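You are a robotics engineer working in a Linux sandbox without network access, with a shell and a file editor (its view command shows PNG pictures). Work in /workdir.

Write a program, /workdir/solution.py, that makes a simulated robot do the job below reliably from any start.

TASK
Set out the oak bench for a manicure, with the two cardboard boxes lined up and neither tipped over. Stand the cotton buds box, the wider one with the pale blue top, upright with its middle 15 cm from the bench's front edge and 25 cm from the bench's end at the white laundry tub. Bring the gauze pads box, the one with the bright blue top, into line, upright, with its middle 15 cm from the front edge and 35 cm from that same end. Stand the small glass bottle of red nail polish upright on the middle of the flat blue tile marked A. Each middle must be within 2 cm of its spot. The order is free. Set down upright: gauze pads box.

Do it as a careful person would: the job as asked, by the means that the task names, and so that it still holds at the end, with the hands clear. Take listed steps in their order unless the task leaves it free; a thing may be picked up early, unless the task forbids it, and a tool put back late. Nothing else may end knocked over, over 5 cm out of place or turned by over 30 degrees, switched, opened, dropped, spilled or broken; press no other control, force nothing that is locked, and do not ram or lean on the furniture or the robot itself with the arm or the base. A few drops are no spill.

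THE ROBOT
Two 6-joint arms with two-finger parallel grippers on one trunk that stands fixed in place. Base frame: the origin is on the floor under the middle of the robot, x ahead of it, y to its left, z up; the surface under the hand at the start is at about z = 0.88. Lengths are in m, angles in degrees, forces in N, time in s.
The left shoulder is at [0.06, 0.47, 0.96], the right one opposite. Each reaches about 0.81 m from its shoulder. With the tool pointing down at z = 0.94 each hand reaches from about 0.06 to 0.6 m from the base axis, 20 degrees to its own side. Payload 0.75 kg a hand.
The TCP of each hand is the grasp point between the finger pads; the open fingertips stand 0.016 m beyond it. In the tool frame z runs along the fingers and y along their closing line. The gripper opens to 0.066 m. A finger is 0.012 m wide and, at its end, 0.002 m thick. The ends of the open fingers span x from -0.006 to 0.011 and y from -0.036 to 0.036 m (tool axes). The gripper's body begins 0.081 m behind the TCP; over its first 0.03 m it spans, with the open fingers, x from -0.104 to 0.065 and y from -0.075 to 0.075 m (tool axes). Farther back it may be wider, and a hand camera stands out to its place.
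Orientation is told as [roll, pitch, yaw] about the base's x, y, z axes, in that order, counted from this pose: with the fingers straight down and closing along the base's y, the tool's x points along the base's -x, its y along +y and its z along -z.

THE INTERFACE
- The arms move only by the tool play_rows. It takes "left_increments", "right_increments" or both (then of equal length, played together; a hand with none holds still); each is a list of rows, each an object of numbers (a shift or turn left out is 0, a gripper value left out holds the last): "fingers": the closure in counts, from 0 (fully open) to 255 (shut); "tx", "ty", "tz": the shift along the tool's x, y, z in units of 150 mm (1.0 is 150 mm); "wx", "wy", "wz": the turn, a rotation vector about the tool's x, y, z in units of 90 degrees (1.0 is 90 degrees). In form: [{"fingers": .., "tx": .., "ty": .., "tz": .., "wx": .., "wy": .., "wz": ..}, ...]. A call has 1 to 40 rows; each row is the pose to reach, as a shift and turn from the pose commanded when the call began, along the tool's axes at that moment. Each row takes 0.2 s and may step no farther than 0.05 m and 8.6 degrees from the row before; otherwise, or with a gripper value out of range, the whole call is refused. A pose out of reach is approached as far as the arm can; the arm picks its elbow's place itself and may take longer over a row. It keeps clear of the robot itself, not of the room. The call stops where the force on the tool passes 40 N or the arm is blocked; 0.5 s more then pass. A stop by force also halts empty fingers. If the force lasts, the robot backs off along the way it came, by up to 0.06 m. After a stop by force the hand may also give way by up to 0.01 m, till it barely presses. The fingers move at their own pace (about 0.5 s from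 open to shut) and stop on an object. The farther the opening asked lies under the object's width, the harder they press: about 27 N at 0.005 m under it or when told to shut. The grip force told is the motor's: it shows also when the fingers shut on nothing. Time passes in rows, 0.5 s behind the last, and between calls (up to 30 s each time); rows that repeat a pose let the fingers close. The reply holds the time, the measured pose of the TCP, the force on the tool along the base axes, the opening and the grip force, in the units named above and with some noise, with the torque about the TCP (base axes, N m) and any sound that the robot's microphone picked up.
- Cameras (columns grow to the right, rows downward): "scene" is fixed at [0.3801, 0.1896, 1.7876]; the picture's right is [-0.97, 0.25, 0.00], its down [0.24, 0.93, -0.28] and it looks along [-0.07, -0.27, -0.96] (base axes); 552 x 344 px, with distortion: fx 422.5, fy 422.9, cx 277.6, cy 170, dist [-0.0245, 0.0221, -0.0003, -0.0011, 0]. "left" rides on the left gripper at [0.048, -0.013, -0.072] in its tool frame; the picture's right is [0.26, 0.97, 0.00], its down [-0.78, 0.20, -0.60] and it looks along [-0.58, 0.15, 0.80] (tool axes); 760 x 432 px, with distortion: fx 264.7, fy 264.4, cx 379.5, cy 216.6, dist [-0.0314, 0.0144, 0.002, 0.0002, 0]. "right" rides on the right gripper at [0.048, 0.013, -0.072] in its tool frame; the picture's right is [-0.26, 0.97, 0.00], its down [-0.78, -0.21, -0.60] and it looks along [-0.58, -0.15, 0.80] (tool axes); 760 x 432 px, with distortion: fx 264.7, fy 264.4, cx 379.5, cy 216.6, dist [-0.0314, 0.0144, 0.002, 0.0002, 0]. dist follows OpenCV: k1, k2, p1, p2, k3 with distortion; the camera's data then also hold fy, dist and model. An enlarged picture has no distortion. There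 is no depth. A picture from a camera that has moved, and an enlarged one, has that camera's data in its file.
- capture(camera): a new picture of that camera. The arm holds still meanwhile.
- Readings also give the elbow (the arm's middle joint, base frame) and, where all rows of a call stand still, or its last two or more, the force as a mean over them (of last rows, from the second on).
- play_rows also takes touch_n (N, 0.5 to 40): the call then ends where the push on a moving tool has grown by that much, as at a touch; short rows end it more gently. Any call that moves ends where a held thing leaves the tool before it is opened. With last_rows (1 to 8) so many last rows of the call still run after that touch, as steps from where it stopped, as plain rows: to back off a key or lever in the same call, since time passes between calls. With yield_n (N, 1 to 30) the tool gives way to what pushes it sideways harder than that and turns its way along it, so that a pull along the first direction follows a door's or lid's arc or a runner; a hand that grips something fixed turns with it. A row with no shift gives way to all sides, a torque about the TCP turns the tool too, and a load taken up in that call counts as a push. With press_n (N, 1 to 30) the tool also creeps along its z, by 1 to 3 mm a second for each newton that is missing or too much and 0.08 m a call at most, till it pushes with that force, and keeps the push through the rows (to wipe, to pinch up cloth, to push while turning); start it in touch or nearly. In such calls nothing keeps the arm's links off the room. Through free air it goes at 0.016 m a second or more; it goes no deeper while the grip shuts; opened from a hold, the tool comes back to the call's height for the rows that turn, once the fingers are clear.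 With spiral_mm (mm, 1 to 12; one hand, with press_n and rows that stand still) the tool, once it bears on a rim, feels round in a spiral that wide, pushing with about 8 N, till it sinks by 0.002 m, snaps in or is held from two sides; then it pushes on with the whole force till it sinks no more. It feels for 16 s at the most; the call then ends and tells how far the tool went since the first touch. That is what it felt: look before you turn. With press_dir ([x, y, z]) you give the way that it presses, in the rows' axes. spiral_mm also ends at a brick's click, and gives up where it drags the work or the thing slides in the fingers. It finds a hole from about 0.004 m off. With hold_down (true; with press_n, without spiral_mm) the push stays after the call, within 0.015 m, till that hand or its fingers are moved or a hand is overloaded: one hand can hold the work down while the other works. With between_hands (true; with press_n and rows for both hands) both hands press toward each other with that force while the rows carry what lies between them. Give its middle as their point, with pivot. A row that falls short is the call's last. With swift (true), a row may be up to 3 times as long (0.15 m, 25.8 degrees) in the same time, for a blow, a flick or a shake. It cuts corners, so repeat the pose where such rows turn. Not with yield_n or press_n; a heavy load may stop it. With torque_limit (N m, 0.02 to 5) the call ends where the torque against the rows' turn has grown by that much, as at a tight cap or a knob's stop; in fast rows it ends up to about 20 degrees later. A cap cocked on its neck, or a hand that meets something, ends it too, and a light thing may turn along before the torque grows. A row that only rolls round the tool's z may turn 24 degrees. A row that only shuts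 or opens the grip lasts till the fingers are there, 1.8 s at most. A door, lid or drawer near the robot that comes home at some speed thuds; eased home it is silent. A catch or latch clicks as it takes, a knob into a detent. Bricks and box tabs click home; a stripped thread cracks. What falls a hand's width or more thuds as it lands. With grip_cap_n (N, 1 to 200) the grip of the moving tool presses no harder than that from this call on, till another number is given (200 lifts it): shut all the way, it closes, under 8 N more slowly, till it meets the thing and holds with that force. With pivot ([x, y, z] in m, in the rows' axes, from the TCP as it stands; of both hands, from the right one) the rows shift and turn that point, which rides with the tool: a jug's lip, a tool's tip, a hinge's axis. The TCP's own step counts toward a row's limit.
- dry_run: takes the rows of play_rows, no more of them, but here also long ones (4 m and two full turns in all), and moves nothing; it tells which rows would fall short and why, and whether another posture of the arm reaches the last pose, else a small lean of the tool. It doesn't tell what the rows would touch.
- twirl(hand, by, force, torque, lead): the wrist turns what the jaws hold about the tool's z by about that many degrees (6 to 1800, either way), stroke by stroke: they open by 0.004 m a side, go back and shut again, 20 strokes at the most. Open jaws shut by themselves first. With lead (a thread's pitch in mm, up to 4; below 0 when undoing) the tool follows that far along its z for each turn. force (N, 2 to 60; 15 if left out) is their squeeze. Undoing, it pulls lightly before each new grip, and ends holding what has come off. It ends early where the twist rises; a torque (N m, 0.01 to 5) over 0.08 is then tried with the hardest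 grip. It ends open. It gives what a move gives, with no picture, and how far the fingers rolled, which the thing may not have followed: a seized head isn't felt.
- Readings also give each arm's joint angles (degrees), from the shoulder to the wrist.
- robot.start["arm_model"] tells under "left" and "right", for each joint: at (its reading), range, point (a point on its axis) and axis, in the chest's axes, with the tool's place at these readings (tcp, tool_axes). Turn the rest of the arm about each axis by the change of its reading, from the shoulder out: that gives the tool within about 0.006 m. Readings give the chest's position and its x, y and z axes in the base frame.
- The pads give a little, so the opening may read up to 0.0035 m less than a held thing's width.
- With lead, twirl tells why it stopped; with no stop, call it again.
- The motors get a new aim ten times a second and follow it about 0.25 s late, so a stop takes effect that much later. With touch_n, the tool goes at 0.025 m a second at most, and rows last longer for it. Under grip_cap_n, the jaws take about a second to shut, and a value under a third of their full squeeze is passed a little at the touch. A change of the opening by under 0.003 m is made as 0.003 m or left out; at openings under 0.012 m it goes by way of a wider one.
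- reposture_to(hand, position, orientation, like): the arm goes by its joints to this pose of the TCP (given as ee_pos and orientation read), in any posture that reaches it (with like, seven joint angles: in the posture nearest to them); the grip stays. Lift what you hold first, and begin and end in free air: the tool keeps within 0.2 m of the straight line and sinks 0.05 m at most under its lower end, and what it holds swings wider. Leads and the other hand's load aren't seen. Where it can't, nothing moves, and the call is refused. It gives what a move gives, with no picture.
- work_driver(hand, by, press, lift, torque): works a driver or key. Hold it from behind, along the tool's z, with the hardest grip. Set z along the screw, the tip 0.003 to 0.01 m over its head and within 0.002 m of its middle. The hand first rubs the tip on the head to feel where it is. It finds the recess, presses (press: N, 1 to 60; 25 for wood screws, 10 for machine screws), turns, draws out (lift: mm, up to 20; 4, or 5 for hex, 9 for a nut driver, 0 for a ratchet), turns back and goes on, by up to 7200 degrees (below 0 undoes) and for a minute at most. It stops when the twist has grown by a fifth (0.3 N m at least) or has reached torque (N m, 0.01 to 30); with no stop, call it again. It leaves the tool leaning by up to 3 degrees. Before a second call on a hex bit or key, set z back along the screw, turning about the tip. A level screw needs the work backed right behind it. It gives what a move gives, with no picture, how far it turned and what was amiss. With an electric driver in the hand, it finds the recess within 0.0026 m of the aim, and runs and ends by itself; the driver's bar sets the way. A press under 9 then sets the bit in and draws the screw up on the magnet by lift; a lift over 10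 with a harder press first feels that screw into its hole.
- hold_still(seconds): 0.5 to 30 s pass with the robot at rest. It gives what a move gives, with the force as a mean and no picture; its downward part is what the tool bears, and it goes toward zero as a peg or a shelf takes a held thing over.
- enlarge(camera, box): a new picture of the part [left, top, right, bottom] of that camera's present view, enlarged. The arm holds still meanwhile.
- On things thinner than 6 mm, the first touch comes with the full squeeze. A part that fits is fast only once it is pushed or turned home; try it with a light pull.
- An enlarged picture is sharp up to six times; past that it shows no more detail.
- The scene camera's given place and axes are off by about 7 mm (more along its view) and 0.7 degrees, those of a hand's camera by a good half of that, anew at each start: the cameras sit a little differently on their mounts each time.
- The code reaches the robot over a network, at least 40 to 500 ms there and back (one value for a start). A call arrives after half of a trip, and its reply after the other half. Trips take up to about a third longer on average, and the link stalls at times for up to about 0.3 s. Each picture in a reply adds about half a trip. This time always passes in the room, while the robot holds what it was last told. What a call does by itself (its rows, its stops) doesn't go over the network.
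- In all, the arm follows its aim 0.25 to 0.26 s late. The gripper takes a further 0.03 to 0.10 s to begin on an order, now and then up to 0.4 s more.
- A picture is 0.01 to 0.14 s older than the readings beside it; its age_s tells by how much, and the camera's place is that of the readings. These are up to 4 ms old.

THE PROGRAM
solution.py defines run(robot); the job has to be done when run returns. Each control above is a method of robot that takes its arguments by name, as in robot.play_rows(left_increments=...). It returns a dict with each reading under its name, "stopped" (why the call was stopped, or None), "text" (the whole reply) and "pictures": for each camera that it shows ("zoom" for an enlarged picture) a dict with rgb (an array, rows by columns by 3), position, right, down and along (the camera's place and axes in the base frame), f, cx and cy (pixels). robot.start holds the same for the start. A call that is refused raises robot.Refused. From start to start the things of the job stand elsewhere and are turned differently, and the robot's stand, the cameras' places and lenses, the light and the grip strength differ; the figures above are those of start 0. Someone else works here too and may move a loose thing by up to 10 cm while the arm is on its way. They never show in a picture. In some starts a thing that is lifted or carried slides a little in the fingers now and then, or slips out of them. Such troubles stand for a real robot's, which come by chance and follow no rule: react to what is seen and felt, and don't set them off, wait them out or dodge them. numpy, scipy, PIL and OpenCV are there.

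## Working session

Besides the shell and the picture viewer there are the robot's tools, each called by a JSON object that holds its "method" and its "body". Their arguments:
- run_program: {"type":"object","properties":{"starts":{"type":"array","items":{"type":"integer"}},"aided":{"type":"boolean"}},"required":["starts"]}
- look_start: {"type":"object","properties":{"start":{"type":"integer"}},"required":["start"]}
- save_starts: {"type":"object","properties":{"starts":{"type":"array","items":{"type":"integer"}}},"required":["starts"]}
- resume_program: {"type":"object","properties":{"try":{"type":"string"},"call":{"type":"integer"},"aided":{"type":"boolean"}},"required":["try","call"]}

Start 0 reads:
t: 0.0
left_ee_pos: [0.3386, 0.105, 1.0455]
left_orientation: [0.6, 0.4, 0.0]
left_force: [0.0, 1.0, -0.4]
left_wrist_torque: [-0.05, -0.01, -0.02]
left_grip_width: 0.066
left_grasp_force: 0.0
left_joint angles: [52.7, 21.0, 0.0, 64.0, 0.0, 95.8, 52.6]
left_elbow: [0.159, 0.3399, 1.219]
right_ee_pos: [0.3208, -0.1503, 1.0463]
right_orientation: [-0.4, 0.4, 0.2]
right_force: [0.4, -0.4, 0.8]
right_wrist_torque: [0.0, 0.03, 0.0]
right_grip_width: 0.066
right_grasp_force: 0.0
right_joint angles: [50.7, 10.8, 0.0, 78.7, 0.1, 91.1, 50.5]
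right_elbow: [0.133, -0.3811, 1.243]
chest position: [0.0, 0.0001, 0.96]
chest axes: [[1.0, 0.0, 0.0], [0.0, 1.0, 0.0], [0.0, 0.0, 1.0]]
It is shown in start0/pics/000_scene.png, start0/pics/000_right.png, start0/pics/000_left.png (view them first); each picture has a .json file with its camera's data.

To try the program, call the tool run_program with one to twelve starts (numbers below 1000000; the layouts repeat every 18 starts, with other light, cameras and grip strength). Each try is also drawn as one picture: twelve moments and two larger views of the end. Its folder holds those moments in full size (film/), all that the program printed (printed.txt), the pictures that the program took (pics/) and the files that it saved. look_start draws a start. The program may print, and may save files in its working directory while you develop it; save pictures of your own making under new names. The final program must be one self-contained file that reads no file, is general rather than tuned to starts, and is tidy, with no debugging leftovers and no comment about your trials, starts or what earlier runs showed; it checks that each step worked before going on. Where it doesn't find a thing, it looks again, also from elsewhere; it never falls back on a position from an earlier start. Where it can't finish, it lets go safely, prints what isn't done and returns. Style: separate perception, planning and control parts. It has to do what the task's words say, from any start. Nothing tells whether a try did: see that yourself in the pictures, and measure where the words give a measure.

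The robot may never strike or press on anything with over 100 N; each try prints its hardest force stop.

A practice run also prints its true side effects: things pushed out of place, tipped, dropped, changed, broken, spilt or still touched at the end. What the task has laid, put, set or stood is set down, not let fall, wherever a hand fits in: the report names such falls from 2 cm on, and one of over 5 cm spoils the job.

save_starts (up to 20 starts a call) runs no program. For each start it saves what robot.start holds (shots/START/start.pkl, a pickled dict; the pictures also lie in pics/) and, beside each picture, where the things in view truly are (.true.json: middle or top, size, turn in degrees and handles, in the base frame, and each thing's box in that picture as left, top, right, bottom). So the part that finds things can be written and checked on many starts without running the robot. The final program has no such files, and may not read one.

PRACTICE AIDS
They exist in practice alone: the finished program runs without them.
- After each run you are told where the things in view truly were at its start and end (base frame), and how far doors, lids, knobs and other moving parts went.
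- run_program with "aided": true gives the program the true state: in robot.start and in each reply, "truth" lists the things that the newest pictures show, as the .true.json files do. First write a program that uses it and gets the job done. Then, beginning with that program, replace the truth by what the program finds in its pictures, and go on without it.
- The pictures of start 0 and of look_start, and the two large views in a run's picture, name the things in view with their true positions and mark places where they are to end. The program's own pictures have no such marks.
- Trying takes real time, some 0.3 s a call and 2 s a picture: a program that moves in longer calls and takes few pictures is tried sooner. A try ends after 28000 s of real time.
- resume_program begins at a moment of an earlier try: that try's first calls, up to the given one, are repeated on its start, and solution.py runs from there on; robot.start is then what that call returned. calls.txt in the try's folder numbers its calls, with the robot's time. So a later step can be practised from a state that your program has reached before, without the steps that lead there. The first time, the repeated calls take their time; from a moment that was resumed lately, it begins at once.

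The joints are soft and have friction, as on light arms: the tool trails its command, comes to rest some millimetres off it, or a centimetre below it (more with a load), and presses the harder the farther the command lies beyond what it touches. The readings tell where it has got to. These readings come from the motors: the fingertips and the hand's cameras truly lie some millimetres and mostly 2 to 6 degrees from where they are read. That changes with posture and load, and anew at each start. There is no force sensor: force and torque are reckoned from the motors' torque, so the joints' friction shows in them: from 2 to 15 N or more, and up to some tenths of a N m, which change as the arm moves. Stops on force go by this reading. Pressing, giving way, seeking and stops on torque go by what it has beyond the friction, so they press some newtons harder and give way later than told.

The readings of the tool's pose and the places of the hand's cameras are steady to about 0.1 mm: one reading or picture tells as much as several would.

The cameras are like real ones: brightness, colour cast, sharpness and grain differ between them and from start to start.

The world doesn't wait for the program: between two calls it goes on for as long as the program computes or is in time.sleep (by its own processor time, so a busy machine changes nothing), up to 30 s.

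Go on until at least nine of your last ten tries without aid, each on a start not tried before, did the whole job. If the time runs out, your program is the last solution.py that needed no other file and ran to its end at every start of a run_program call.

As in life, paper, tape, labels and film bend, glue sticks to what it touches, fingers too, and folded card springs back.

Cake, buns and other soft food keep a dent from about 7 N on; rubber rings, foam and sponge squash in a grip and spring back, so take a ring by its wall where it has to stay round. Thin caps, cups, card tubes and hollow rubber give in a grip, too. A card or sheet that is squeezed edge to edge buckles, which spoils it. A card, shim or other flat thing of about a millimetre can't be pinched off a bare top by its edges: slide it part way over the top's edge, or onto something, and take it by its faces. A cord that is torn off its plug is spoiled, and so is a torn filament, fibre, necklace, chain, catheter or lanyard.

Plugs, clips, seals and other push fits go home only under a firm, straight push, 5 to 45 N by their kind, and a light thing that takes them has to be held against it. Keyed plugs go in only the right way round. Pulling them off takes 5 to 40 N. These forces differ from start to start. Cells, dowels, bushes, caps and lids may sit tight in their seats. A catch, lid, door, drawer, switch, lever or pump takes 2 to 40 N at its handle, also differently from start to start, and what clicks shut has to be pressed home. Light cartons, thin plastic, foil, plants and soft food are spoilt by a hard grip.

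```bash
cd /workdir; ls -laR . | head -50; cat start0/pics/*.json; nproc; free -g; python3 -c "import cv2, scipy, numpy; print(cv2.__version__, scipy.__version__, numpy.__version__)"; python3 --version; pip list 2>/dev/null
```

```text
.:
total 16
drwxr-xr-x  4 agent agent 4096 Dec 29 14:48 .
drwxr-xr-x 22 root  root  4096 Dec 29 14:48 ..
drwxr-xr-x  2 agent agent 4096 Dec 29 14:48 pics
drwxr-xr-x  3 agent agent 4096 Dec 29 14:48 start0

./pics:
total 8
drwxr-xr-x 2 agent agent 4096 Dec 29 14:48 .
drwxr-xr-x 4 agent agent 4096 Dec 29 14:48 ..

./start0:
total 12
drwxr-xr-x 3 agent agent 4096 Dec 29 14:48 .
drwxr-xr-x 4 agent agent 4096 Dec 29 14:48 ..
drwxr-xr-x 2 agent agent 4096 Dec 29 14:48 pics

./start0/pics:
total 1172
drwxr-xr-x 2 agent agent   4096 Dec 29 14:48 .
drwxr-xr-x 3 agent agent   4096 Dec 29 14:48 ..
-rw-r--r-- 1 agent agent    272 Jan  1  1970 000_left.json
-rw-r--r-- 1 agent agent 470666 Jan  1  1970 000_left.png
-rw-r--r-- 1 agent agent    275 Jan  1  1970 000_right.json
-rw-r--r-- 1 agent agent 413626 Jan  1  1970 000_right.png
-rw-r--r-- 1 agent agent    278 Jan  1  1970 000_scene.json
-rw-r--r-- 1 agent agent 290874 Jan  1  1970 000_scene.png
{"position": [0.2909, 0.0914, 1.1164], "right": [-0.254, 0.9672, 0.01], "down": [0.7809, 0.1989, 0.5921], "along": [0.5707, 0.1583, -0.8057], "f": 264.7, "cx": 379.5, "cy": 216.6, "fy": 264.4, "dist": [-0.0314, 0.0144, 0.002, 0.0002, 0], "model": "radial", "age_s": 0.041}{"position": [0.274, -0.1375, 1.1179], "right": [0.2546, 0.967, -0.012], "down": [0.7808, -0.1982, 0.5925], "along": [0.5705, -0.1602, -0.8055], "f": 264.7, "cx": 379.5, "cy": 216.6, "fy": 264.4, "dist": [-0.0314, 0.0144, 0.002, 0.0002, 0], "model": "radial", "age_s": 0.022}{"position": [0.3801, 0.1896, 1.7876], "right": [-0.9678, 0.2518, 0.0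], "down": [0.2416, 0.9287, -0.2814], "along": [-0.0708, -0.2723, -0.9596], "f": 422.5, "cx": 277.6, "cy": 170.0, "fy": 422.9, "dist": [-0.0245, 0.0221, -0.0003, -0.0011, 0], "model": "radial", "age_s": 0.057}2
               total        used        free      shared  buff/cache   available
Mem:               3           0           3           0           0           3
Swap:              0           0           0
4.12.0 1.16.1 2.3.5
Python 3.13.15
```

View /workdir/start0/pics/000_scene.png

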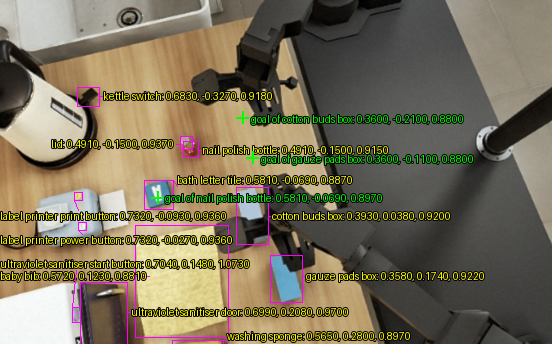

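View /workdir/start0/pics/000_left.png

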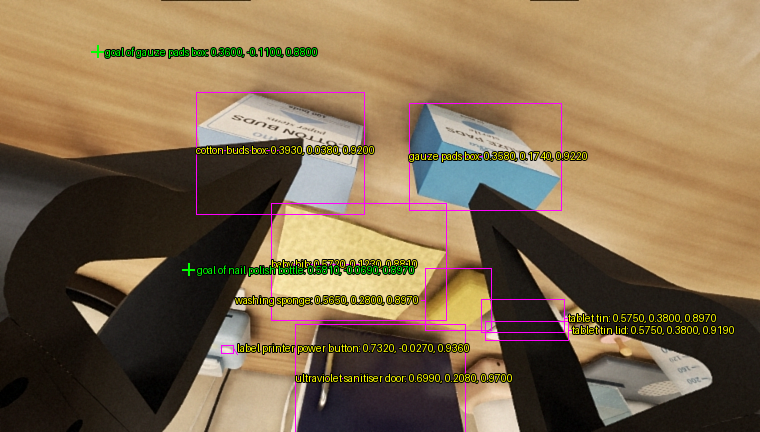

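View /workdir/start0/pics/000_right.png

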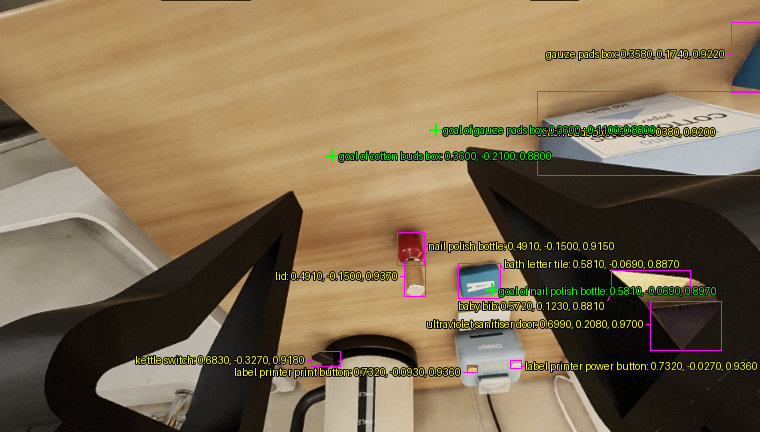

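{"method": "save_starts", "body": {"starts": [0,1,2,3,4,5,6,7,8,9,10,11,12,13,14,15,16,17]}}

```text
shots/0: start.pkl, pics/000_scene.true.json, pics/000_right.true.json, pics/000_left.true.json
shots/1: start.pkl, pics/000_scene.true.json, pics/000_right.true.json, pics/000_left.true.json
shots/2: start.pkl, pics/000_scene.true.json, pics/000_right.true.json, pics/000_left.true.json
shots/3: start.pkl, pics/000_scene.true.json, pics/000_right.true.json, pics/000_left.true.json
shots/4: start.pkl, pics/000_scene.true.json, pics/000_right.true.json, pics/000_left.true.json
shots/5: start.pkl, pics/000_scene.true.json, pics/000_right.true.json, pics/000_left.true.json
shots/6: start.pkl, pics/000_scene.true.json, pics/000_right.true.json, pics/000_left.true.json
shots/7: start.pkl, pics/000_scene.true.json, pics/000_right.true.json, pics/000_left.true.json
shots/8: start.pkl, pics/000_scene.true.json, pics/000_right.true.json, pics/000_left.true.json
shots/9: start.pkl, pics/000_scene.true.json, pics/000_right.true.json, pics/000_left.true.json
shots/10: start.pkl, pics/000_scene.true.json, pics/000_right.true.json, pics/000_left.true.json
shots/11: start.pkl, pics/000_scene.true.json, pics/000_right.true.json, pics/000_left.true.json
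shots/12: start.pkl, pics/000_scene.true.json, pics/000_right.true.json, pics/000_left.true.json
shots/13: start.pkl, pics/000_scene.true.json, pics/000_right.true.json, pics/000_left.true.json
shots/14: start.pkl, pics/000_scene.true.json, pics/000_right.true.json, pics/000_left.true.json
shots/15: start.pkl, pics/000_scene.true.json, pics/000_right.true.json, pics/000_left.true.json
shots/16: start.pkl, pics/000_scene.true.json, pics/000_right.true.json, pics/000_left.true.json
shots/17: start.pkl, pics/000_scene.true.json, pics/000_right.true.json, pics/000_left.true.json
```

```bash
cd /workdir; ls shots/0 shots/0/pics; cat shots/0/pics/000_scene.true.json; python3 -c "
import pickle
d=pickle.load(open('shots/0/start.pkl','rb'))
for k,v in d.items():
    if k=='pictures':
        for c,p in v.items():
            print(c,{a:(b if a!='rgb' else (b.shape,b.dtype)) for a,b in p.items()})
    else: print(k,repr(v))
"
```

```text
shots/0:
pics
start.pkl

shots/0/pics:
000_left.json
000_left.png
000_left.true.json
000_right.json
000_right.png
000_right.true.json
000_scene.json
000_scene.png
000_scene.true.json
{"time_s": 0.0, "things": [{"name": "cotton buds box", "centre": [0.393, 0.038, 0.92], "size": [0.1, 0.04, 0.08], "yaw": -90.0, "tilt": 0, "foot_top_z": [0.88, 0.96], "box": [236, 187, 268, 244]}, {"name": "oak bench", "top": [0.55, 0.45, 0.88], "size": [1.72, 0.62], "yaw": -90.0}, {"name": "gauze pads box", "centre": [0.358, 0.174, 0.922], "size": [0.085, 0.04, 0.085], "yaw": -90.0, "tilt": 0, "foot_top_z": [0.88, 0.965], "box": [270, 255, 302, 302]}, {"name": "nail polish bottle", "centre": [0.491, -0.15, 0.915], "size": [0.03, 0.03, 0.07], "yaw": -90.0, "tilt": 0, "foot_top_z": [0.88, 0.95], "box": [183, 141, 198, 157]}, {"name": "bath letter tile", "centre": [0.581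, -0.069, 0.887], "size": [0.052, 0.052, 0.014], "yaw": 3.0, "tilt": 0, "foot_top_z": [0.88, 0.894], "box": [144, 180, 173, 209]}, {"name": "lid", "centre": [0.491, -0.15, 0.937], "size": [0.019, 0.019, 0.032], "yaw": -90.0, "tilt": 0, "foot_top_z": [0.921, 0.953], "box": [180, 136, 192, 149]}, {"name": "baby bib", "centre": [0.572, 0.123, 0.881], "corners": [[0.66, 0.213, 0.881], [0.493, 0.224, 0.881], [0.48, 0.028, 0.881], [0.647, 0.017, 0.881]], "top_z": 0.883, "own_corners": [[0.48, 0.028, 0.881], [0.647, 0.017, 0.881], [0.66, 0.213, 0.881], [0.493, 0.224, 0.881]], "lies_open": 1.0, "box": [135, 225, 228, 337]}, {"name": "washing sponge", "centre": [0.565, 0.28, 0.897], "corners": [[0.616, 0.3, 0.901], [0.524, 0.316, 0.901], [0.514, 0.26, 0.901], [0.606, 0.244, 0.901]], "top_z": 0.915, "box": [172, 340, 223, 347]}, {"name": "ultraviolet sanitiser start button", "centre": [0.704, 0.148, 1.073], "handles": [[0.701, 0.148, 1.073]], "moves": "slides", "axis": [1.0, 0.0, 0.0], "now": -0.0, "shut_open": [0.0, 0.002], "box": [72, 307, 80, 322]}, {"name": "ultraviolet sanitiser door", "centre": [0.699, 0.208, 0.97], "handles": [[0.668, 0.12, 0.972]], "moves": "turns", "axis": [0.0, 0.0, -1.0], "pivot": [0.697, 0.323, 0.88], "now": 0.0, "shut_open": [0.0, 110.0], "box": [80, 282, 127, 346]}, {"name": "tablet tin lid", "centre": [0.575, 0.38, 0.919], "handles": [[0.536, 0.383, 0.919]], "moves": "turns", "axis": [0.07, 1.0, 0.0], "pivot": [0.61, 0.378, 0.916], "now": -0.0, "shut_open": [0.0, 125.0]}, {"name": "tablet tin", "centre": [0.575, 0.38, 0.897], "size": [0.09, 0.07, 0.035], "yaw": -94.0, "tilt": 0, "foot_top_z": [0.88, 0.915]}, {"name": "kettle switch", "centre": [0.683, -0.327, 0.918], "handles": [[0.679, -0.33, 0.922]], "moves": "turns", "axis": [0.5, -0.87, 0.0], "pivot":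 [0.717, -0.308, 0.918], "now": 0.0, "shut_open": [0.0, 14.0], "box": [77, 87, 99, 106]}, {"name": "label printer print button", "centre": [0.732, -0.093, 0.936], "handles": [[0.732, -0.093, 0.939]], "moves": "slides", "axis": [0.0, 0.0, -1.0], "now": -0.0, "shut_open": [0.0, 0.002], "box": [74, 192, 82, 200]}, {"name": "label printer power button", "centre": [0.732, -0.027, 0.936], "handles": [[0.732, -0.027, 0.939]], "moves": "slides", "axis": [0.0, 0.0, -1.0], "now": -0.0, "shut_open": [0.0, 0.002], "box": [78, 222, 86, 230]}]}stopped None
text 't: 0.0\nleft_ee_pos: [0.3386, 0.105, 1.0455]\nleft_orientation: [0.6, 0.4, 0.0]\nleft_force: [0.0, 1.0, -0.4]\nleft_wrist_torque: [-0.05, -0.01, -0.02]\nleft_grip_width: 0.066\nleft_grasp_force: 0.0\nleft_joint angles: [52.7, 21.0, 0.0, 64.0, 0.0, 95.8, 52.6]\nleft_elbow: [0.159, 0.3399, 1.219]\nright_ee_pos: [0.3208, -0.1503, 1.0463]\nright_orientation: [-0.4, 0.4, 0.2]\nright_force: [0.4, -0.4, 0.8]\nright_wrist_torque: [0.0, 0.03, 0.0]\nright_grip_width: 0.066\nright_grasp_force: 0.0\nright_joint angles: [50.7, 10.8, 0.0, 78.7, 0.1, 91.1, 50.5]\nright_elbow: [0.133, -0.3811, 1.243]\nchest position: [0.0, 0.0001, 0.96]\nchest axes: [[1.0, 0.0, 0.0], [0.0, 1.0, 0.0], [0.0, 0.0, 1.0]]'
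t 0.0
left_ee_pos [0.3386, 0.105, 1.0455]
left_orientation [0.6, 0.4, 0.0]
left_force [0.0, 1.0, -0.4]
left_wrist_torque [-0.05, -0.01, -0.02]
left_grip_width 0.066
left_grasp_force 0.0
left_joint angles [52.7, 21.0, 0.0, 64.0, 0.0, 95.8, 52.6]
left_elbow [0.159, 0.3399, 1.219]
right_ee_pos [0.3208, -0.1503, 1.0463]
right_orientation [-0.4, 0.4, 0.2]
right_force [0.4, -0.4, 0.8]
right_wrist_torque [0.0, 0.03, 0.0]
right_grip_width 0.066
right_grasp_force 0.0
right_joint angles [50.7, 10.8, 0.0, 78.7, 0.1, 91.1, 50.5]
right_elbow [0.133, -0.3811, 1.243]
chest position [0.0, 0.0001, 0.96]
chest axes [[1.0, 0.0, 0.0], [0.0, 1.0, 0.0], [0.0, 0.0, 1.0]]
scene {'position': array([0.3801, 0.1896, 1.7876]), 'right': array([-0.9678,  0.2518,  0.    ]), 'down': array([ 0.2416,  0.9287, -0.2814]), 'along': array([-0.0708, -0.2723, -0.9596]), 'f': 422.5, 'cx': 277.6, 'cy': 170.0, 'fy': 422.9, 'dist': array([-0.0245,  0.0221, -0.0003, -0.0011,  0.    ]), 'model': 'radial', 'age_s': 0.057, 'rgb': ((344, 552, 3), dtype('uint8'))}
right {'position': array([ 0.274 , -0.1375,  1.1179]), 'right': array([ 0.2546,  0.967 , -0.012 ]), 'down': array([ 0.7808, -0.1982,  0.5925]), 'along': array([ 0.5705, -0.1602, -0.8055]), 'f': 264.7, 'cx': 379.5, 'cy': 216.6, 'fy': 264.4, 'dist': array([-0.0314,  0.0144,  0.002 ,  0.0002,  0.    ]), 'model': 'radial', 'age_s': 0.022, 'rgb': ((432, 760, 3), dtype('uint8'))}
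left {'position': array([0.2909, 0.0914, 1.1164]), 'right': array([-0.254 ,  0.9672,  0.01  ]), 'down': array([0.7809, 0.1989, 0.5921]), 'along': array([ 0.5707,  0.1583, -0.8057]), 'f': 264.7, 'cx': 379.5, 'cy': 216.6, 'fy': 264.4, 'dist': array([-0.0314,  0.0144,  0.002 ,  0.0002,  0.    ]), 'model': 'radial', 'age_s': 0.041, 'rgb': ((432, 760, 3), dtype('uint8'))}
arm_model {'left': {'at': [52.66, 20.97, 0.0, 63.99, 0.0, 95.85, 52.57], 'range': [[-175.0, 175.0], [-104.0, 70.0], [0.0, 0.0], [2.0, 178.0], [-175.0, 175.0], [-105.0, 126.0], [-175.0, 175.0]], 'point': [[0.06, 0.47, -0.048], [0.06, 0.47, 0.0], [0.06, 0.47, 0.0], [0.1588, 0.3404, 0.2588], [0.2797, 0.1821, 0.2764], [0.3401, 0.1029, 0.2852], [0.3392, 0.104, 0.1805]], 'axis': [[0.0, 0.0, -1.0], [0.795, 0.6066, 0.0], [0.0, 0.0, 0.0], [0.795, 0.6066, 0.0], [-0.6042, 0.7919, -0.0879], [0.795, 0.6066, 0.0], [0.0085, -0.0111, 0.9999]], 'slides': [False, False, False, False, False, False, False], 'tcp': [0.3385, 0.1051, 0.0855], 'tool_axes': [[-1.0, 0.0007, 0.0077], [0.0008, 0.9999, 0.0111], [-0.0077, 0.0111, -0.9999]]}, 'right': {'at': [50.74, 10.83, 0.0, 78.7, 0.1, 91.1, 50.54], 'range': [[-175.0, 175.0], [-104.0, 70.0], [0.0, 0.0], [2.0, 178.0], [-175.0, 175.0], [-105.0, 126.0], [-175.0, 175.0]], 'point': [[0.06, -0.47, -0.0481], [0.06, -0.47, 0.0], [0.06, -0.47, 0.0], [0.1327, -0.3811, 0.2835], [0.2592, -0.2262, 0.2851], [0.3225, -0.1488, 0.2859], [0.3216, -0.1496, 0.1812]], 'axis': [[0.0, 0.0, 1.0], [-0.7743, 0.6328, 0.0], [0.0, 0.0, 0.0], [-0.7743, 0.6328, 0.0], [0.6328, 0.7743, 0.0081], [-0.7743, 0.6328, 0.0017], [-0.0084, -0.0075, -0.9999]], 'slides': [False, False, False, False, False, False, False], 'tcp': [0.3209, -0.1503, 0.0862], 'tool_axes': [[-1.0, -0.0027, 0.0076], [-0.0028, 1.0, -0.0075], [-0.0076, -0.0075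, -0.9999]]}}
```

```bash
cd /workdir; mkdir -p dev; cat > dev/mont.py <<'E'
import cv2, numpy as np, sys
def mont(ims, cols):
    h,w=ims[0].shape[:2]
    rows=(len(ims)+cols-1)//cols
    o=np.zeros((rows*h,cols*w,3),np.uint8)
    for i,m in enumerate(ims):
        o[(i//cols)*h:(i//cols)*h+m.shape[0],(i%cols)*w:(i%cols)*w+m.shape[1]]=m
    return o
if __name__=='__main__':
    for k,rg in enumerate([range(0,9),range(9,18)]):
        ims=[]
        for s in rg:
            m=cv2.imread(f'shots/{s}/pics/000_scene.png'); cv2.putText(m,str(s),(5,25),0,0.9,(0,0,255),2); ims.append(m)
        cv2.imwrite(f'dev/scenes{k}.png',mont(ims,3))
E
python3 dev/mont.py
```

```text
(no output)
```

View /workdir/dev/scenes0.png

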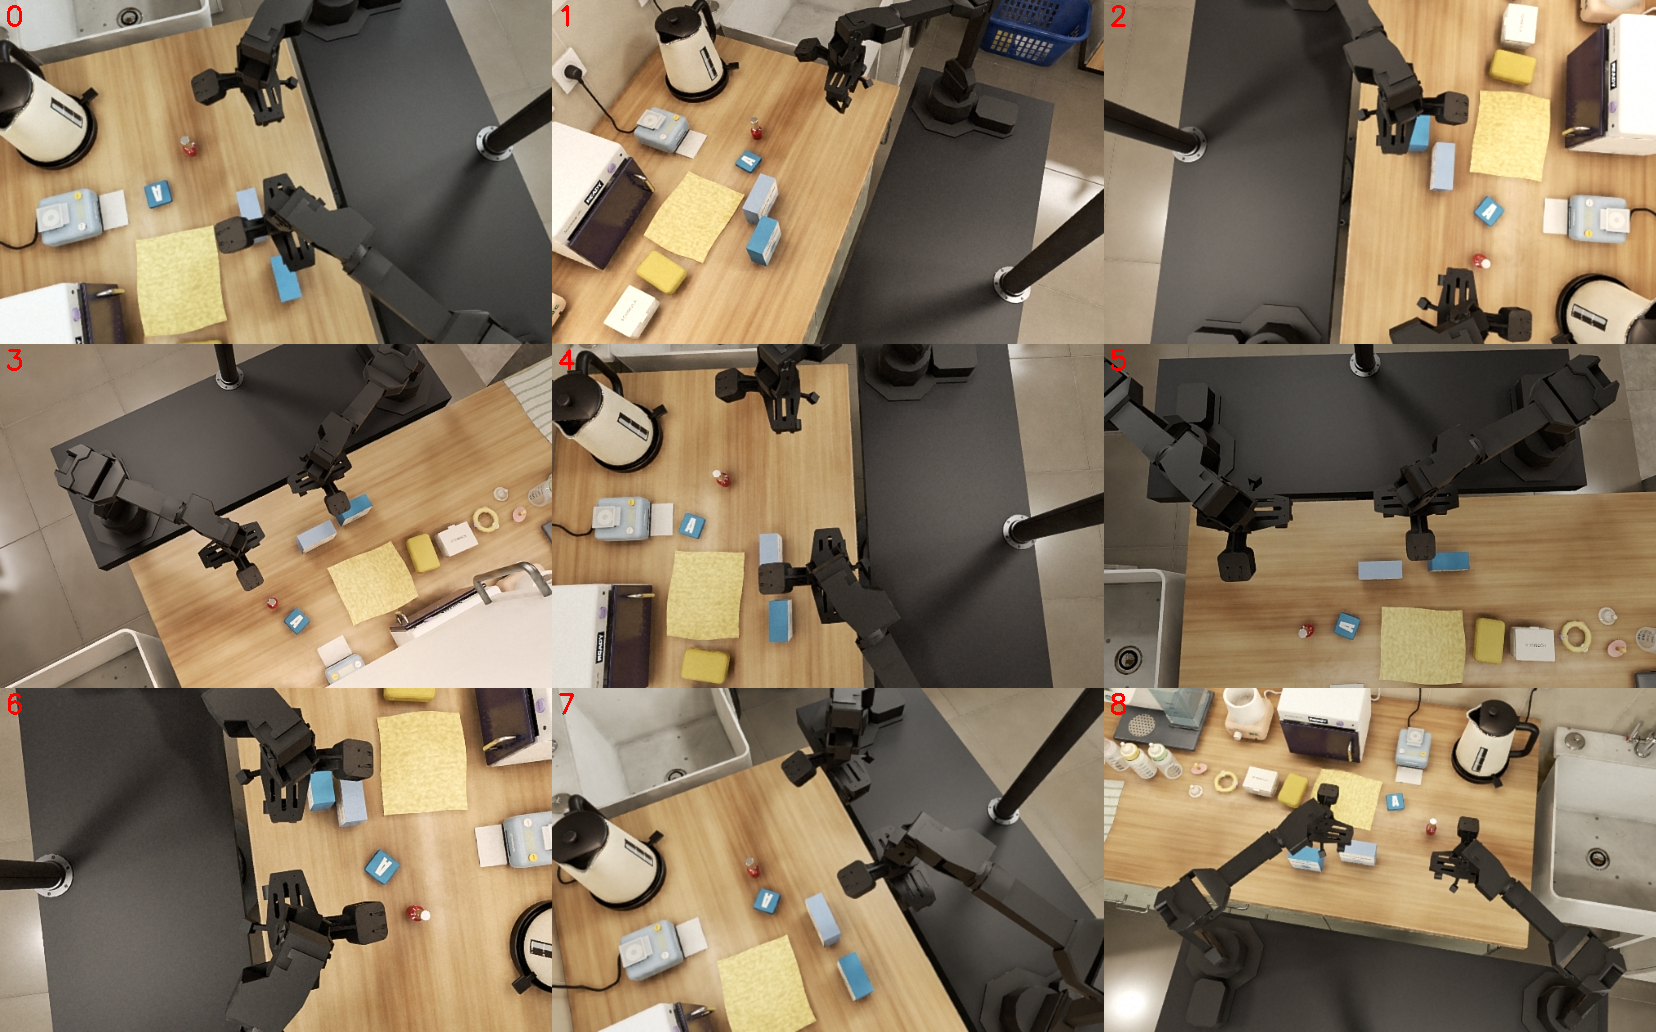

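View /workdir/dev/scenes1.png

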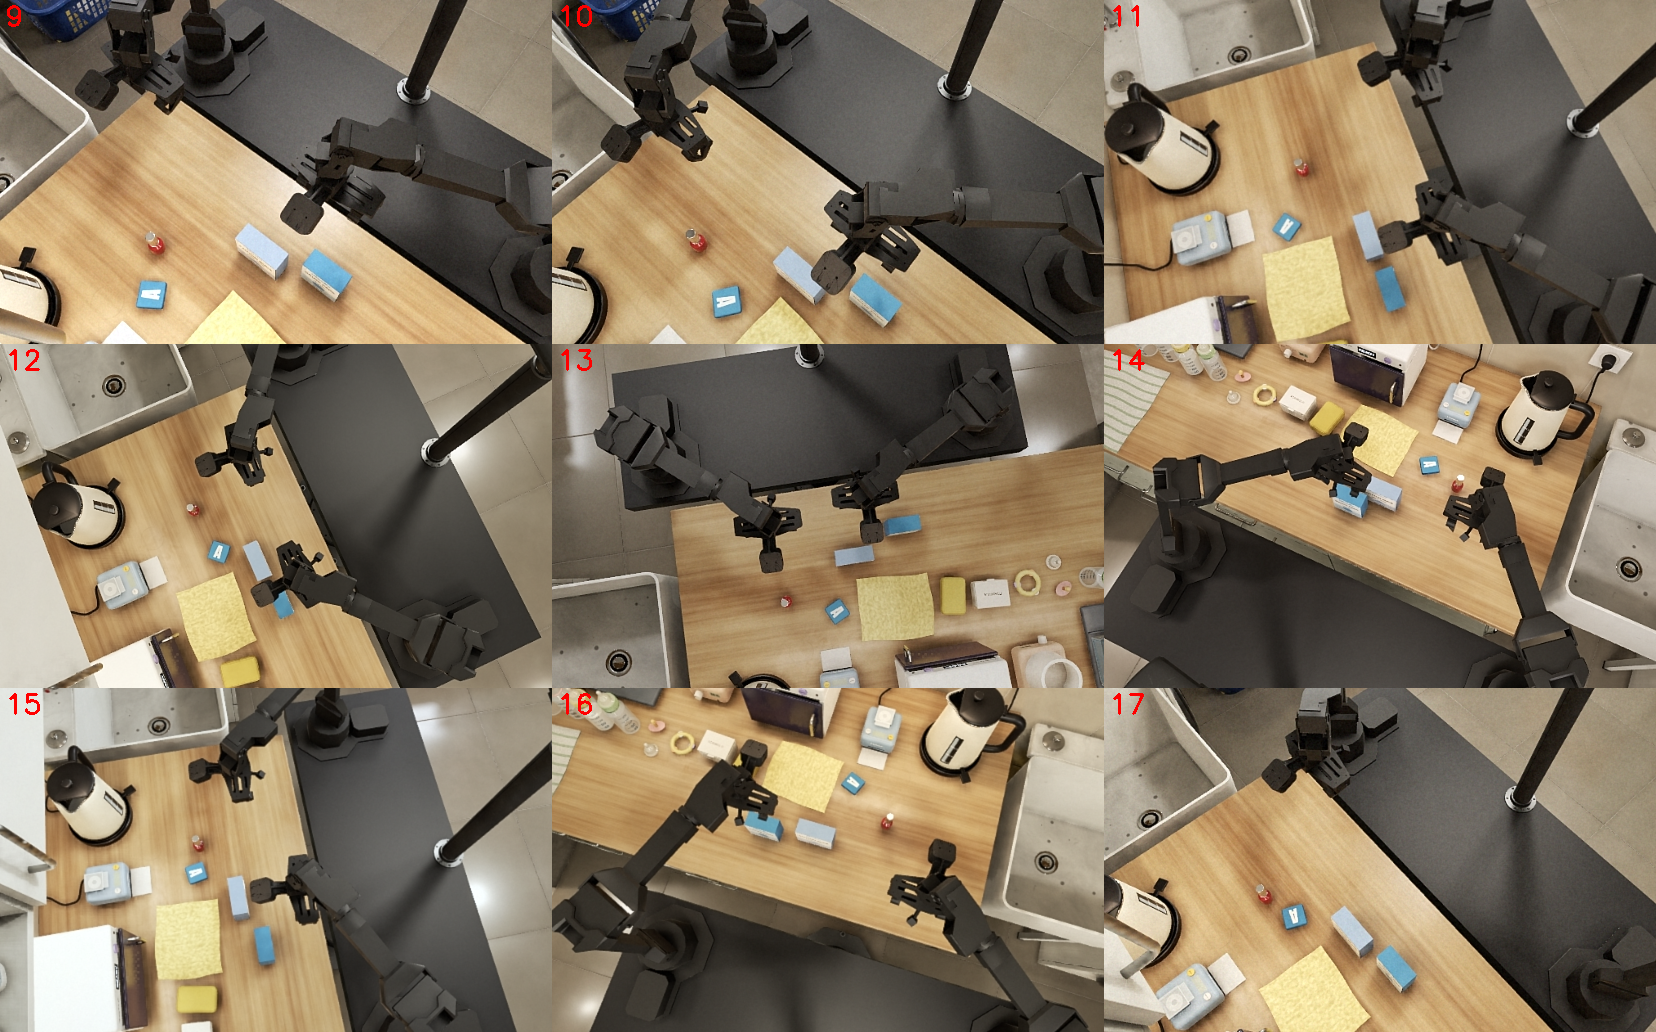

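```bash
cd /workdir; cat > dev/tab.py <<'E'
import json,pickle,sys,numpy as np
for s in (map(int,sys.argv[1:]) if len(sys.argv)>1 else range(18)):
    T={}
    for c in ['scene','left','right']:
        for t in json.load(open(f'shots/{s}/pics/000_{c}.true.json'))['things']: T[t['name']]=t
    d=pickle.load(open(f'shots/{s}/start.pkl','rb'))
    print(s,'L',d['left_ee_pos'],d['left_orientation'],'R',d['right_ee_pos'],d['right_orientation'],'cam',d['pictures']['scene']['position'],d['pictures']['scene']['f'], d['pictures']['left']['f'],d['pictures']['right']['f'],d['chest position'])
    print('    ',[(n[:6],T[n].get('centre',T[n].get('top')),T[n]['yaw']) for n in ['oak bench','cotton buds box','gauze pads box','nail polish bottle','bath letter tile'] if n in T])
    print('    ',[(T[n]['size']) for n in ['oak bench','cotton buds box','gauze pads box','nail polish bottle','bath letter tile'] if n in T], d['arm_model']['left']['point'][0])
print(T.keys())
E
python3 dev/tab.py
```

```text
0 L [0.3386, 0.105, 1.0455] [0.6, 0.4, 0.0] R [0.3208, -0.1503, 1.0463] [-0.4, 0.4, 0.2] cam [0.3801 0.1896 1.7876] 422.5 264.7 264.7 [0.0, 0.0001, 0.96]
     [('oak be', [0.55, 0.45, 0.88], -90.0), ('cotton', [0.393, 0.038, 0.92], -90.0), ('gauze ', [0.358, 0.174, 0.922], -90.0), ('nail p', [0.491, -0.15, 0.915], -90.0), ('bath l', [0.581, -0.069, 0.887], 3.0)]
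     [[1.72, 0.62], [0.1, 0.04, 0.08], [0.085, 0.04, 0.085], [0.03, 0.03, 0.07], [0.052, 0.052, 0.014]] [0.06, 0.47, -0.048]
1 L [0.3581, 0.6788, 1.0311] [-1.1, 1.9, 0.0] R [0.2964, -0.194, 1.0944] [-0.3, 0.3, 0.2] cam [0.1045 0.4394 1.9109] 450.4 264.7 264.7 [0.0, 0.0, 0.96]
     [('cotton', [0.423, 0.042, 0.92], -90.0), ('gauze ', [0.371, 0.135, 0.922], -90.0), ('nail p', [0.529, -0.15, 0.915], -90.0), ('bath l', [0.513, -0.063, 0.887], -100.0)]
     [[0.1, 0.04, 0.08], [0.085, 0.04, 0.085], [0.03, 0.03, 0.07], [0.052, 0.052, 0.014]] [0.06, 0.47, -0.0481]
2 L [0.2882, 0.0347, 1.0782] [0.8, 0.5, -0.1] R [0.4187, -0.2916, 1.0466] [-0.3, 0.5, 0.0] cam [ 0.2941 -0.1292  1.8009] 395.8 264.7 264.7 [0.0, -0.0, 0.96]
     [('oak be', [0.55, 0.4, 0.88], -90.0), ('cotton', [0.41, -0.022, 0.92], -90.0), ('gauze ', [0.352, 0.06, 0.922], -90.0), ('nail p', [0.51, -0.222, 0.915], -90.0), ('bath l', [0.528, -0.11, 0.887], -36.0)]
     [[1.72, 0.62], [0.1, 0.04, 0.08], [0.085, 0.04, 0.085], [0.03, 0.03, 0.07], [0.052, 0.052, 0.014]] [0.06, 0.47, -0.0481]
3 L [0.289, 0.0256, 1.0441] [0.7, 0.4, -0.1] R [0.3508, -0.2273, 1.0467] [-0.3, 0.5, 0.1] cam [ 0.5756 -0.2144  2.1252] 450.4 264.7 264.7 [-0.0001, -0.0001, 0.96]
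     [('oak be', [0.55, 0.4, 0.88], -90.0), ('cotton', [0.394, -0.015, 0.92], -90.0), ('gauze ', [0.374, 0.112, 0.922], -90.0), ('nail p', [0.497, -0.2, 0.915], -90.0), ('bath l', [0.568, -0.163, 0.887], 18.0)]
     [[1.72, 0.62], [0.1, 0.04, 0.08], [0.085, 0.04, 0.085], [0.03, 0.03, 0.07], [0.052, 0.052, 0.014]] [0.06, 0.47, -0.048]
4 L [0.2724, 0.1, 1.0929] [0.7, 0.4, -0.1] R [0.3468, -0.2344, 1.084] [-0.4, 0.4, 0.1] cam [0.27   0.1128 1.8071] 389.4 264.7 264.7 [-0.0, -0.0001, 0.9601]
     [('cotton', [0.41, 0.045, 0.92], -90.0), ('gauze ', [0.39, 0.184, 0.922], -90.0), ('nail p', [0.529, -0.15, 0.915], -90.0), ('bath l', [0.607, -0.041, 0.887], 160.0)]
     [[0.1, 0.04, 0.08], [0.085, 0.04, 0.085], [0.03, 0.03, 0.07], [0.052, 0.052, 0.014]] [0.06, 0.47, -0.048]
5 L [0.2738, 0.0966, 1.075] [0.6, 0.3, 0.0] R [0.2984, -0.1909, 1.1272] [-0.3, 0.4, 0.1] cam [0.426  0.025  1.7911] 366.7 264.7 264.7 [-0.0001, -0.0, 0.96]
     [('oak be', [0.55, 0.45, 0.88], -90.0), ('cotton', [0.393, 0.027, 0.92], -90.0), ('gauze ', [0.378, 0.188, 0.922], -90.0), ('nail p', [0.528, -0.15, 0.915], -90.0), ('bath l', [0.522, -0.057, 0.887], 158.0)]
     [[1.72, 0.62], [0.1, 0.04, 0.08], [0.085, 0.04, 0.085], [0.03, 0.03, 0.07], [0.052, 0.052, 0.014]] [0.06, 0.47, -0.048]
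6 L [0.2783, 0.0808, 1.0879] [0.6, 0.4, -0.1] R [0.2592, -0.1304, 1.109] [-0.6, 0.3, 0.1] cam [ 0.2471 -0.0727  1.7596] 450.4 264.7 264.7 [0.0001, 0.0, 0.9599]
     [('cotton', [0.409, 0.066, 0.92], -90.0), ('gauze ', [0.355, 0.098, 0.922], -90.0), ('nail p', [0.51, -0.17, 0.915], -90.0), ('bath l', [0.46, -0.073, 0.887], 135.0)]
     [[0.1, 0.04, 0.08], [0.085, 0.04, 0.085], [0.03, 0.03, 0.07], [0.052, 0.052, 0.014]] [0.06, 0.47, -0.0481]
7 L [0.2601, 0.1295, 1.0893] [0.6, 0.3, 0.0] R [0.2684, -0.1103, 1.102] [-0.5, 0.3, 0.0] cam [0.4739 0.2863 1.7475] 374.0 264.7 264.7 [-0.0002, 0.0, 0.9599]
     [('oak be', [0.55, 0.5, 0.88], -90.0), ('cotton', [0.394, 0.091, 0.92], -90.0), ('gauze ', [0.384, 0.231, 0.922], -90.0), ('nail p', [0.494, -0.1, 0.915], -90.0), ('bath l', [0.493, -0.016, 0.887], -43.0)]
     [[1.72, 0.62], [0.1, 0.04, 0.08], [0.085, 0.04, 0.085], [0.03, 0.03, 0.07], [0.052, 0.052, 0.014]] [0.06, 0.47, -0.048]
8 L [0.3553, 0.2206, 1.0462] [0.3, 0.5, -0.1] R [0.3304, -0.1277, 1.046] [-0.5, 0.3, -0.1] cam [-0.0205  0.0206  2.1222] 450.4 264.7 264.7 [0.0, 0.0001, 0.96]
     [('oak be', [0.55, 0.55, 0.88], -90.0), ('cotton', [0.394, 0.146, 0.92], -90.0), ('gauze ', [0.351, 0.287, 0.922], -90.0), ('nail p', [0.51, -0.05, 0.915], -90.0), ('bath l', [0.584, 0.069, 0.887], -74.0)]
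     [[1.72, 0.62], [0.1, 0.04, 0.08], [0.085, 0.04, 0.085], [0.03, 0.03, 0.07], [0.052, 0.052, 0.014]] [0.06, 0.47, -0.048]
9 L [0.2855, 0.0533, 1.0815] [0.6, 0.3, -0.1] R [0.3371, -0.3042, 1.1234] [-0.1, 0.4, 0.0] cam [0.5829 0.1636 1.774 ] 450.4 264.7 264.7 [-0.0, 0.0, 0.96]
     [('cotton', [0.392, -0.018, 0.92], -90.0), ('gauze ', [0.354, 0.107, 0.922], -90.0), ('nail p', [0.51, -0.2, 0.915], -90.0), ('bath l', [0.586, -0.14, 0.887], -145.0)]
     [[0.1, 0.04, 0.08], [0.085, 0.04, 0.085], [0.03, 0.03, 0.07], [0.052, 0.052, 0.014]] [0.06, 0.47, -0.048]
10 L [0.3352, 0.1132, 1.0457] [0.5, 0.5, -0.1] R [0.4015, -0.2595, 1.0465] [-0.3, 0.6, 0.1] cam [0.5432 0.2147 1.7426] 432.5 264.7 264.7 [-0.0001, -0.0, 0.9601]
     [('oak be', [0.55, 0.45, 0.88], -90.0), ('cotton', [0.429, 0.04, 0.92], -90.0), ('gauze ', [0.377, 0.174, 0.922], -90.0), ('nail p', [0.51, -0.17, 0.915], -90.0), ('bath l', [0.554, -0.044, 0.887], 53.0)]
     [[1.72, 0.62], [0.1, 0.04, 0.08], [0.085, 0.04, 0.085], [0.03, 0.03, 0.07], [0.052, 0.052, 0.014]] [0.06, 0.47, -0.0481]
11 L [0.3172, 0.158, 1.046] [0.5, 0.4, 0.0] R [0.2649, -0.118, 1.105] [-0.5, 0.4, 0.0] cam [0.4565 0.2462 1.8079] 386.9 264.7 264.7 [-0.0001, 0.0001, 0.9602]
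     [('cotton', [0.448, 0.115, 0.92], -90.0), ('gauze ', [0.439, 0.238, 0.922], -90.0), ('nail p', [0.55, -0.1, 0.915], -90.0), ('bath l', [0.625, 0.024, 0.887], -52.0)]
     [[0.1, 0.04, 0.08], [0.085, 0.04, 0.085], [0.03, 0.03, 0.07], [0.052, 0.052, 0.014]] [0.06, 0.47, -0.048]
12 L [0.3201, 0.1508, 1.0458] [0.6, 0.5, -0.1] R [0.3213, -0.1495, 1.046] [-0.5, 0.4, 0.0] cam [0.3533 0.1317 2.1348] 450.4 264.7 264.7 [-0.0, 0.0001, 0.9599]
     [('oak be', [0.55, 0.5, 0.88], -90.0), ('cotton', [0.403, 0.081, 0.92], -90.0), ('gauze ', [0.389, 0.2, 0.922], -90.0), ('nail p', [0.51, -0.122, 0.915], -90.0), ('bath l', [0.493, 0.012, 0.887], 137.0)]
     [[1.72, 0.62], [0.1, 0.04, 0.08], [0.085, 0.04, 0.085], [0.03, 0.03, 0.07], [0.052, 0.052, 0.014]] [0.06, 0.47, -0.048]
13 L [0.2842, 0.0607, 1.045] [0.6, 0.4, -0.1] R [0.3156, -0.1613, 1.0465] [-0.5, 0.3, 0.0] cam [ 0.4377 -0.0411  2.1499] 450.4 264.7 264.7 [0.0001, 0.0001, 0.9598]
     [('oak be', [0.55, 0.45, 0.88], -90.0), ('cotton', [0.417, 0.029, 0.92], -90.0), ('gauze ', [0.357, 0.171, 0.922], -90.0), ('nail p', [0.51, -0.169, 0.915], -90.0), ('bath l', [0.558, -0.037, 0.887], 26.0)]
     [[1.72, 0.62], [0.1, 0.04, 0.08], [0.085, 0.04, 0.085], [0.03, 0.03, 0.07], [0.052, 0.052, 0.014]] [0.06, 0.47, -0.0481]
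14 L [0.3371, 0.1083, 1.0453] [0.5, 0.5, -0.1] R [0.3589, -0.2154, 1.0468] [-0.4, 0.3, 0.1] cam [-0.0217 -0.1625  2.072 ] 450.4 264.7 264.7 [-0.0, 0.0001, 0.96]
     [('oak be', [0.55, 0.45, 0.88], -90.0), ('cotton', [0.408, 0.029, 0.92], -90.0), ('gauze ', [0.351, 0.098, 0.922], -90.0), ('nail p', [0.526, -0.15, 0.915], -90.0), ('bath l', [0.557, -0.053, 0.887], -148.0)]
     [[1.72, 0.62], [0.1, 0.04, 0.08], [0.085, 0.04, 0.085], [0.03, 0.03, 0.07], [0.052, 0.052, 0.014]] [0.06, 0.47, -0.048]
15 L [0.2681, 0.1109, 1.0765] [0.6, 0.4, -0.1] R [0.3621, -0.2094, 1.0466] [-0.3, 0.5, 0.0] cam [0.3754 0.3434 2.0988] 450.4 264.7 264.7 [-0.0, 0.0, 0.96]
     [('cotton', [0.421, 0.046, 0.92], -90.0), ('gauze ', [0.374, 0.182, 0.922], -90.0), ('nail p', [0.51, -0.131, 0.915], -90.0), ('bath l', [0.528, -0.055, 0.887], 101.0)]
     [[0.1, 0.04, 0.08], [0.085, 0.04, 0.085], [0.03, 0.03, 0.07], [0.052, 0.052, 0.014]] [0.06, 0.47, -0.048]
16 L [0.4358, 0.3337, 1.0458] [0.3, 0.6, 0.0] R [0.3405, -0.0974, 1.0446] [-0.7, 0.4, 0.0] cam [0.2244 0.0726 1.8161] 340.6 264.7 264.7 [-0.0001, -0.0001, 0.9602]
     [('oak be', [0.6, 0.6, 0.88], -90.0), ('cotton', [0.454, 0.177, 0.92], -90.0), ('gauze ', [0.433, 0.316, 0.922], -90.0), ('nail p', [0.548, 0.0, 0.915], -90.0), ('bath l', [0.639, 0.123, 0.887], 158.0)]
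     [[1.72, 0.62], [0.1, 0.04, 0.08], [0.085, 0.04, 0.085], [0.03, 0.03, 0.07], [0.052, 0.052, 0.014]] [0.06, 0.47, -0.048]
17 L [0.3762, 0.6502, 1.0333] [-1.0, 1.8, 0.1] R [0.2765, -0.2206, 1.1306] [-0.4, 0.3, 0.1] cam [0.5442 0.2639 1.9315] 450.4 264.7 264.7 [0.0002, -0.0001, 0.9599]
     [('cotton', [0.409, 0.011, 0.92], -90.0), ('gauze ', [0.39, 0.138, 0.922], -90.0), ('nail p', [0.51, -0.2, 0.915], -90.0), ('bath l', [0.486, -0.117, 0.887], -23.0)]
     [[0.1, 0.04, 0.08], [0.085, 0.04, 0.085], [0.03, 0.03, 0.07], [0.052, 0.052, 0.014]] [0.06, 0.47, -0.0481]
dict_keys(['cotton buds box', 'gauze pads box', 'nail polish bottle', 'bath letter tile', 'lid', 'baby bottle', 'baby dummy', 'baby muslin', 'tablet tin', 'formula water tank', 'measuring jug'])
```

{"method": "look_start", "body": {"start": 5}}

```text
t: 0.0
left_ee_pos: [0.2738, 0.0966, 1.075]
left_orientation: [0.6, 0.3, 0.0]
left_force: [0.4, 0.0, -0.1]
left_wrist_torque: [-0.03, -0.03, 0.03]
left_grip_width: 0.066
left_grasp_force: 0.0
left_joint angles: [60.2, 15.0, 0.0, 67.2, 0.0, 98.4, 60.2]
left_elbow: [0.1269, 0.353, 1.234]
right_ee_pos: [0.2984, -0.1909, 1.1272]
right_orientation: [-0.3, 0.4, 0.1]
right_force: [0.2, 1.9, 0.9]
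right_wrist_torque: [-0.04, 0.02, -0.01]
right_grip_width: 0.066
right_grasp_force: 0.1
right_joint angles: [49.4, 3.4, 0.0, 72.8, 0.1, 104.2, 49.4]
right_elbow: [0.11, -0.4109, 1.2559]
chest position: [-0.0001, -0.0, 0.96]
chest axes: [[1.0, 0.0, 0.0], [0.0, 1.0, 0.0], [0.0, 0.0, 1.0]]
pictures: runs/002_start5/pics/000_scene.png, runs/002_start5/pics/000_right.png, runs/002_start5/pics/000_left.png
```

View /workdir/runs/002_start5/pics/000_scene.png

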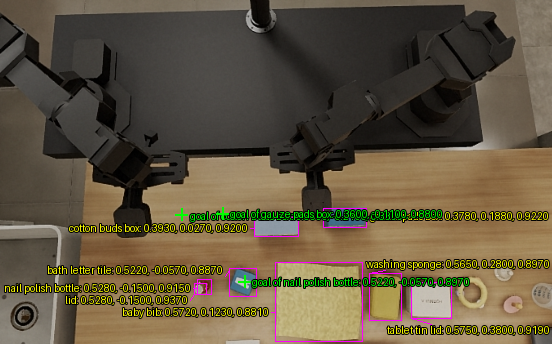

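```bash
cd /workdir; python3 - <<'E'
import cv2,sys
sys.path.insert(0,'dev')
from mont import mont
for cam in ['left','right']:
    ims=[]
    for s in [0,1,2,3,5,6,8,11]:
        m=cv2.imread(f'shots/{s}/pics/000_{cam}.png'); cv2.putText(m,str(s),(5,25),0,0.9,(0,0,255),2); ims.append(m)
    cv2.imwrite(f'dev/{cam}s.png',mont(ims,2))
E
```

```text
(no output)
```

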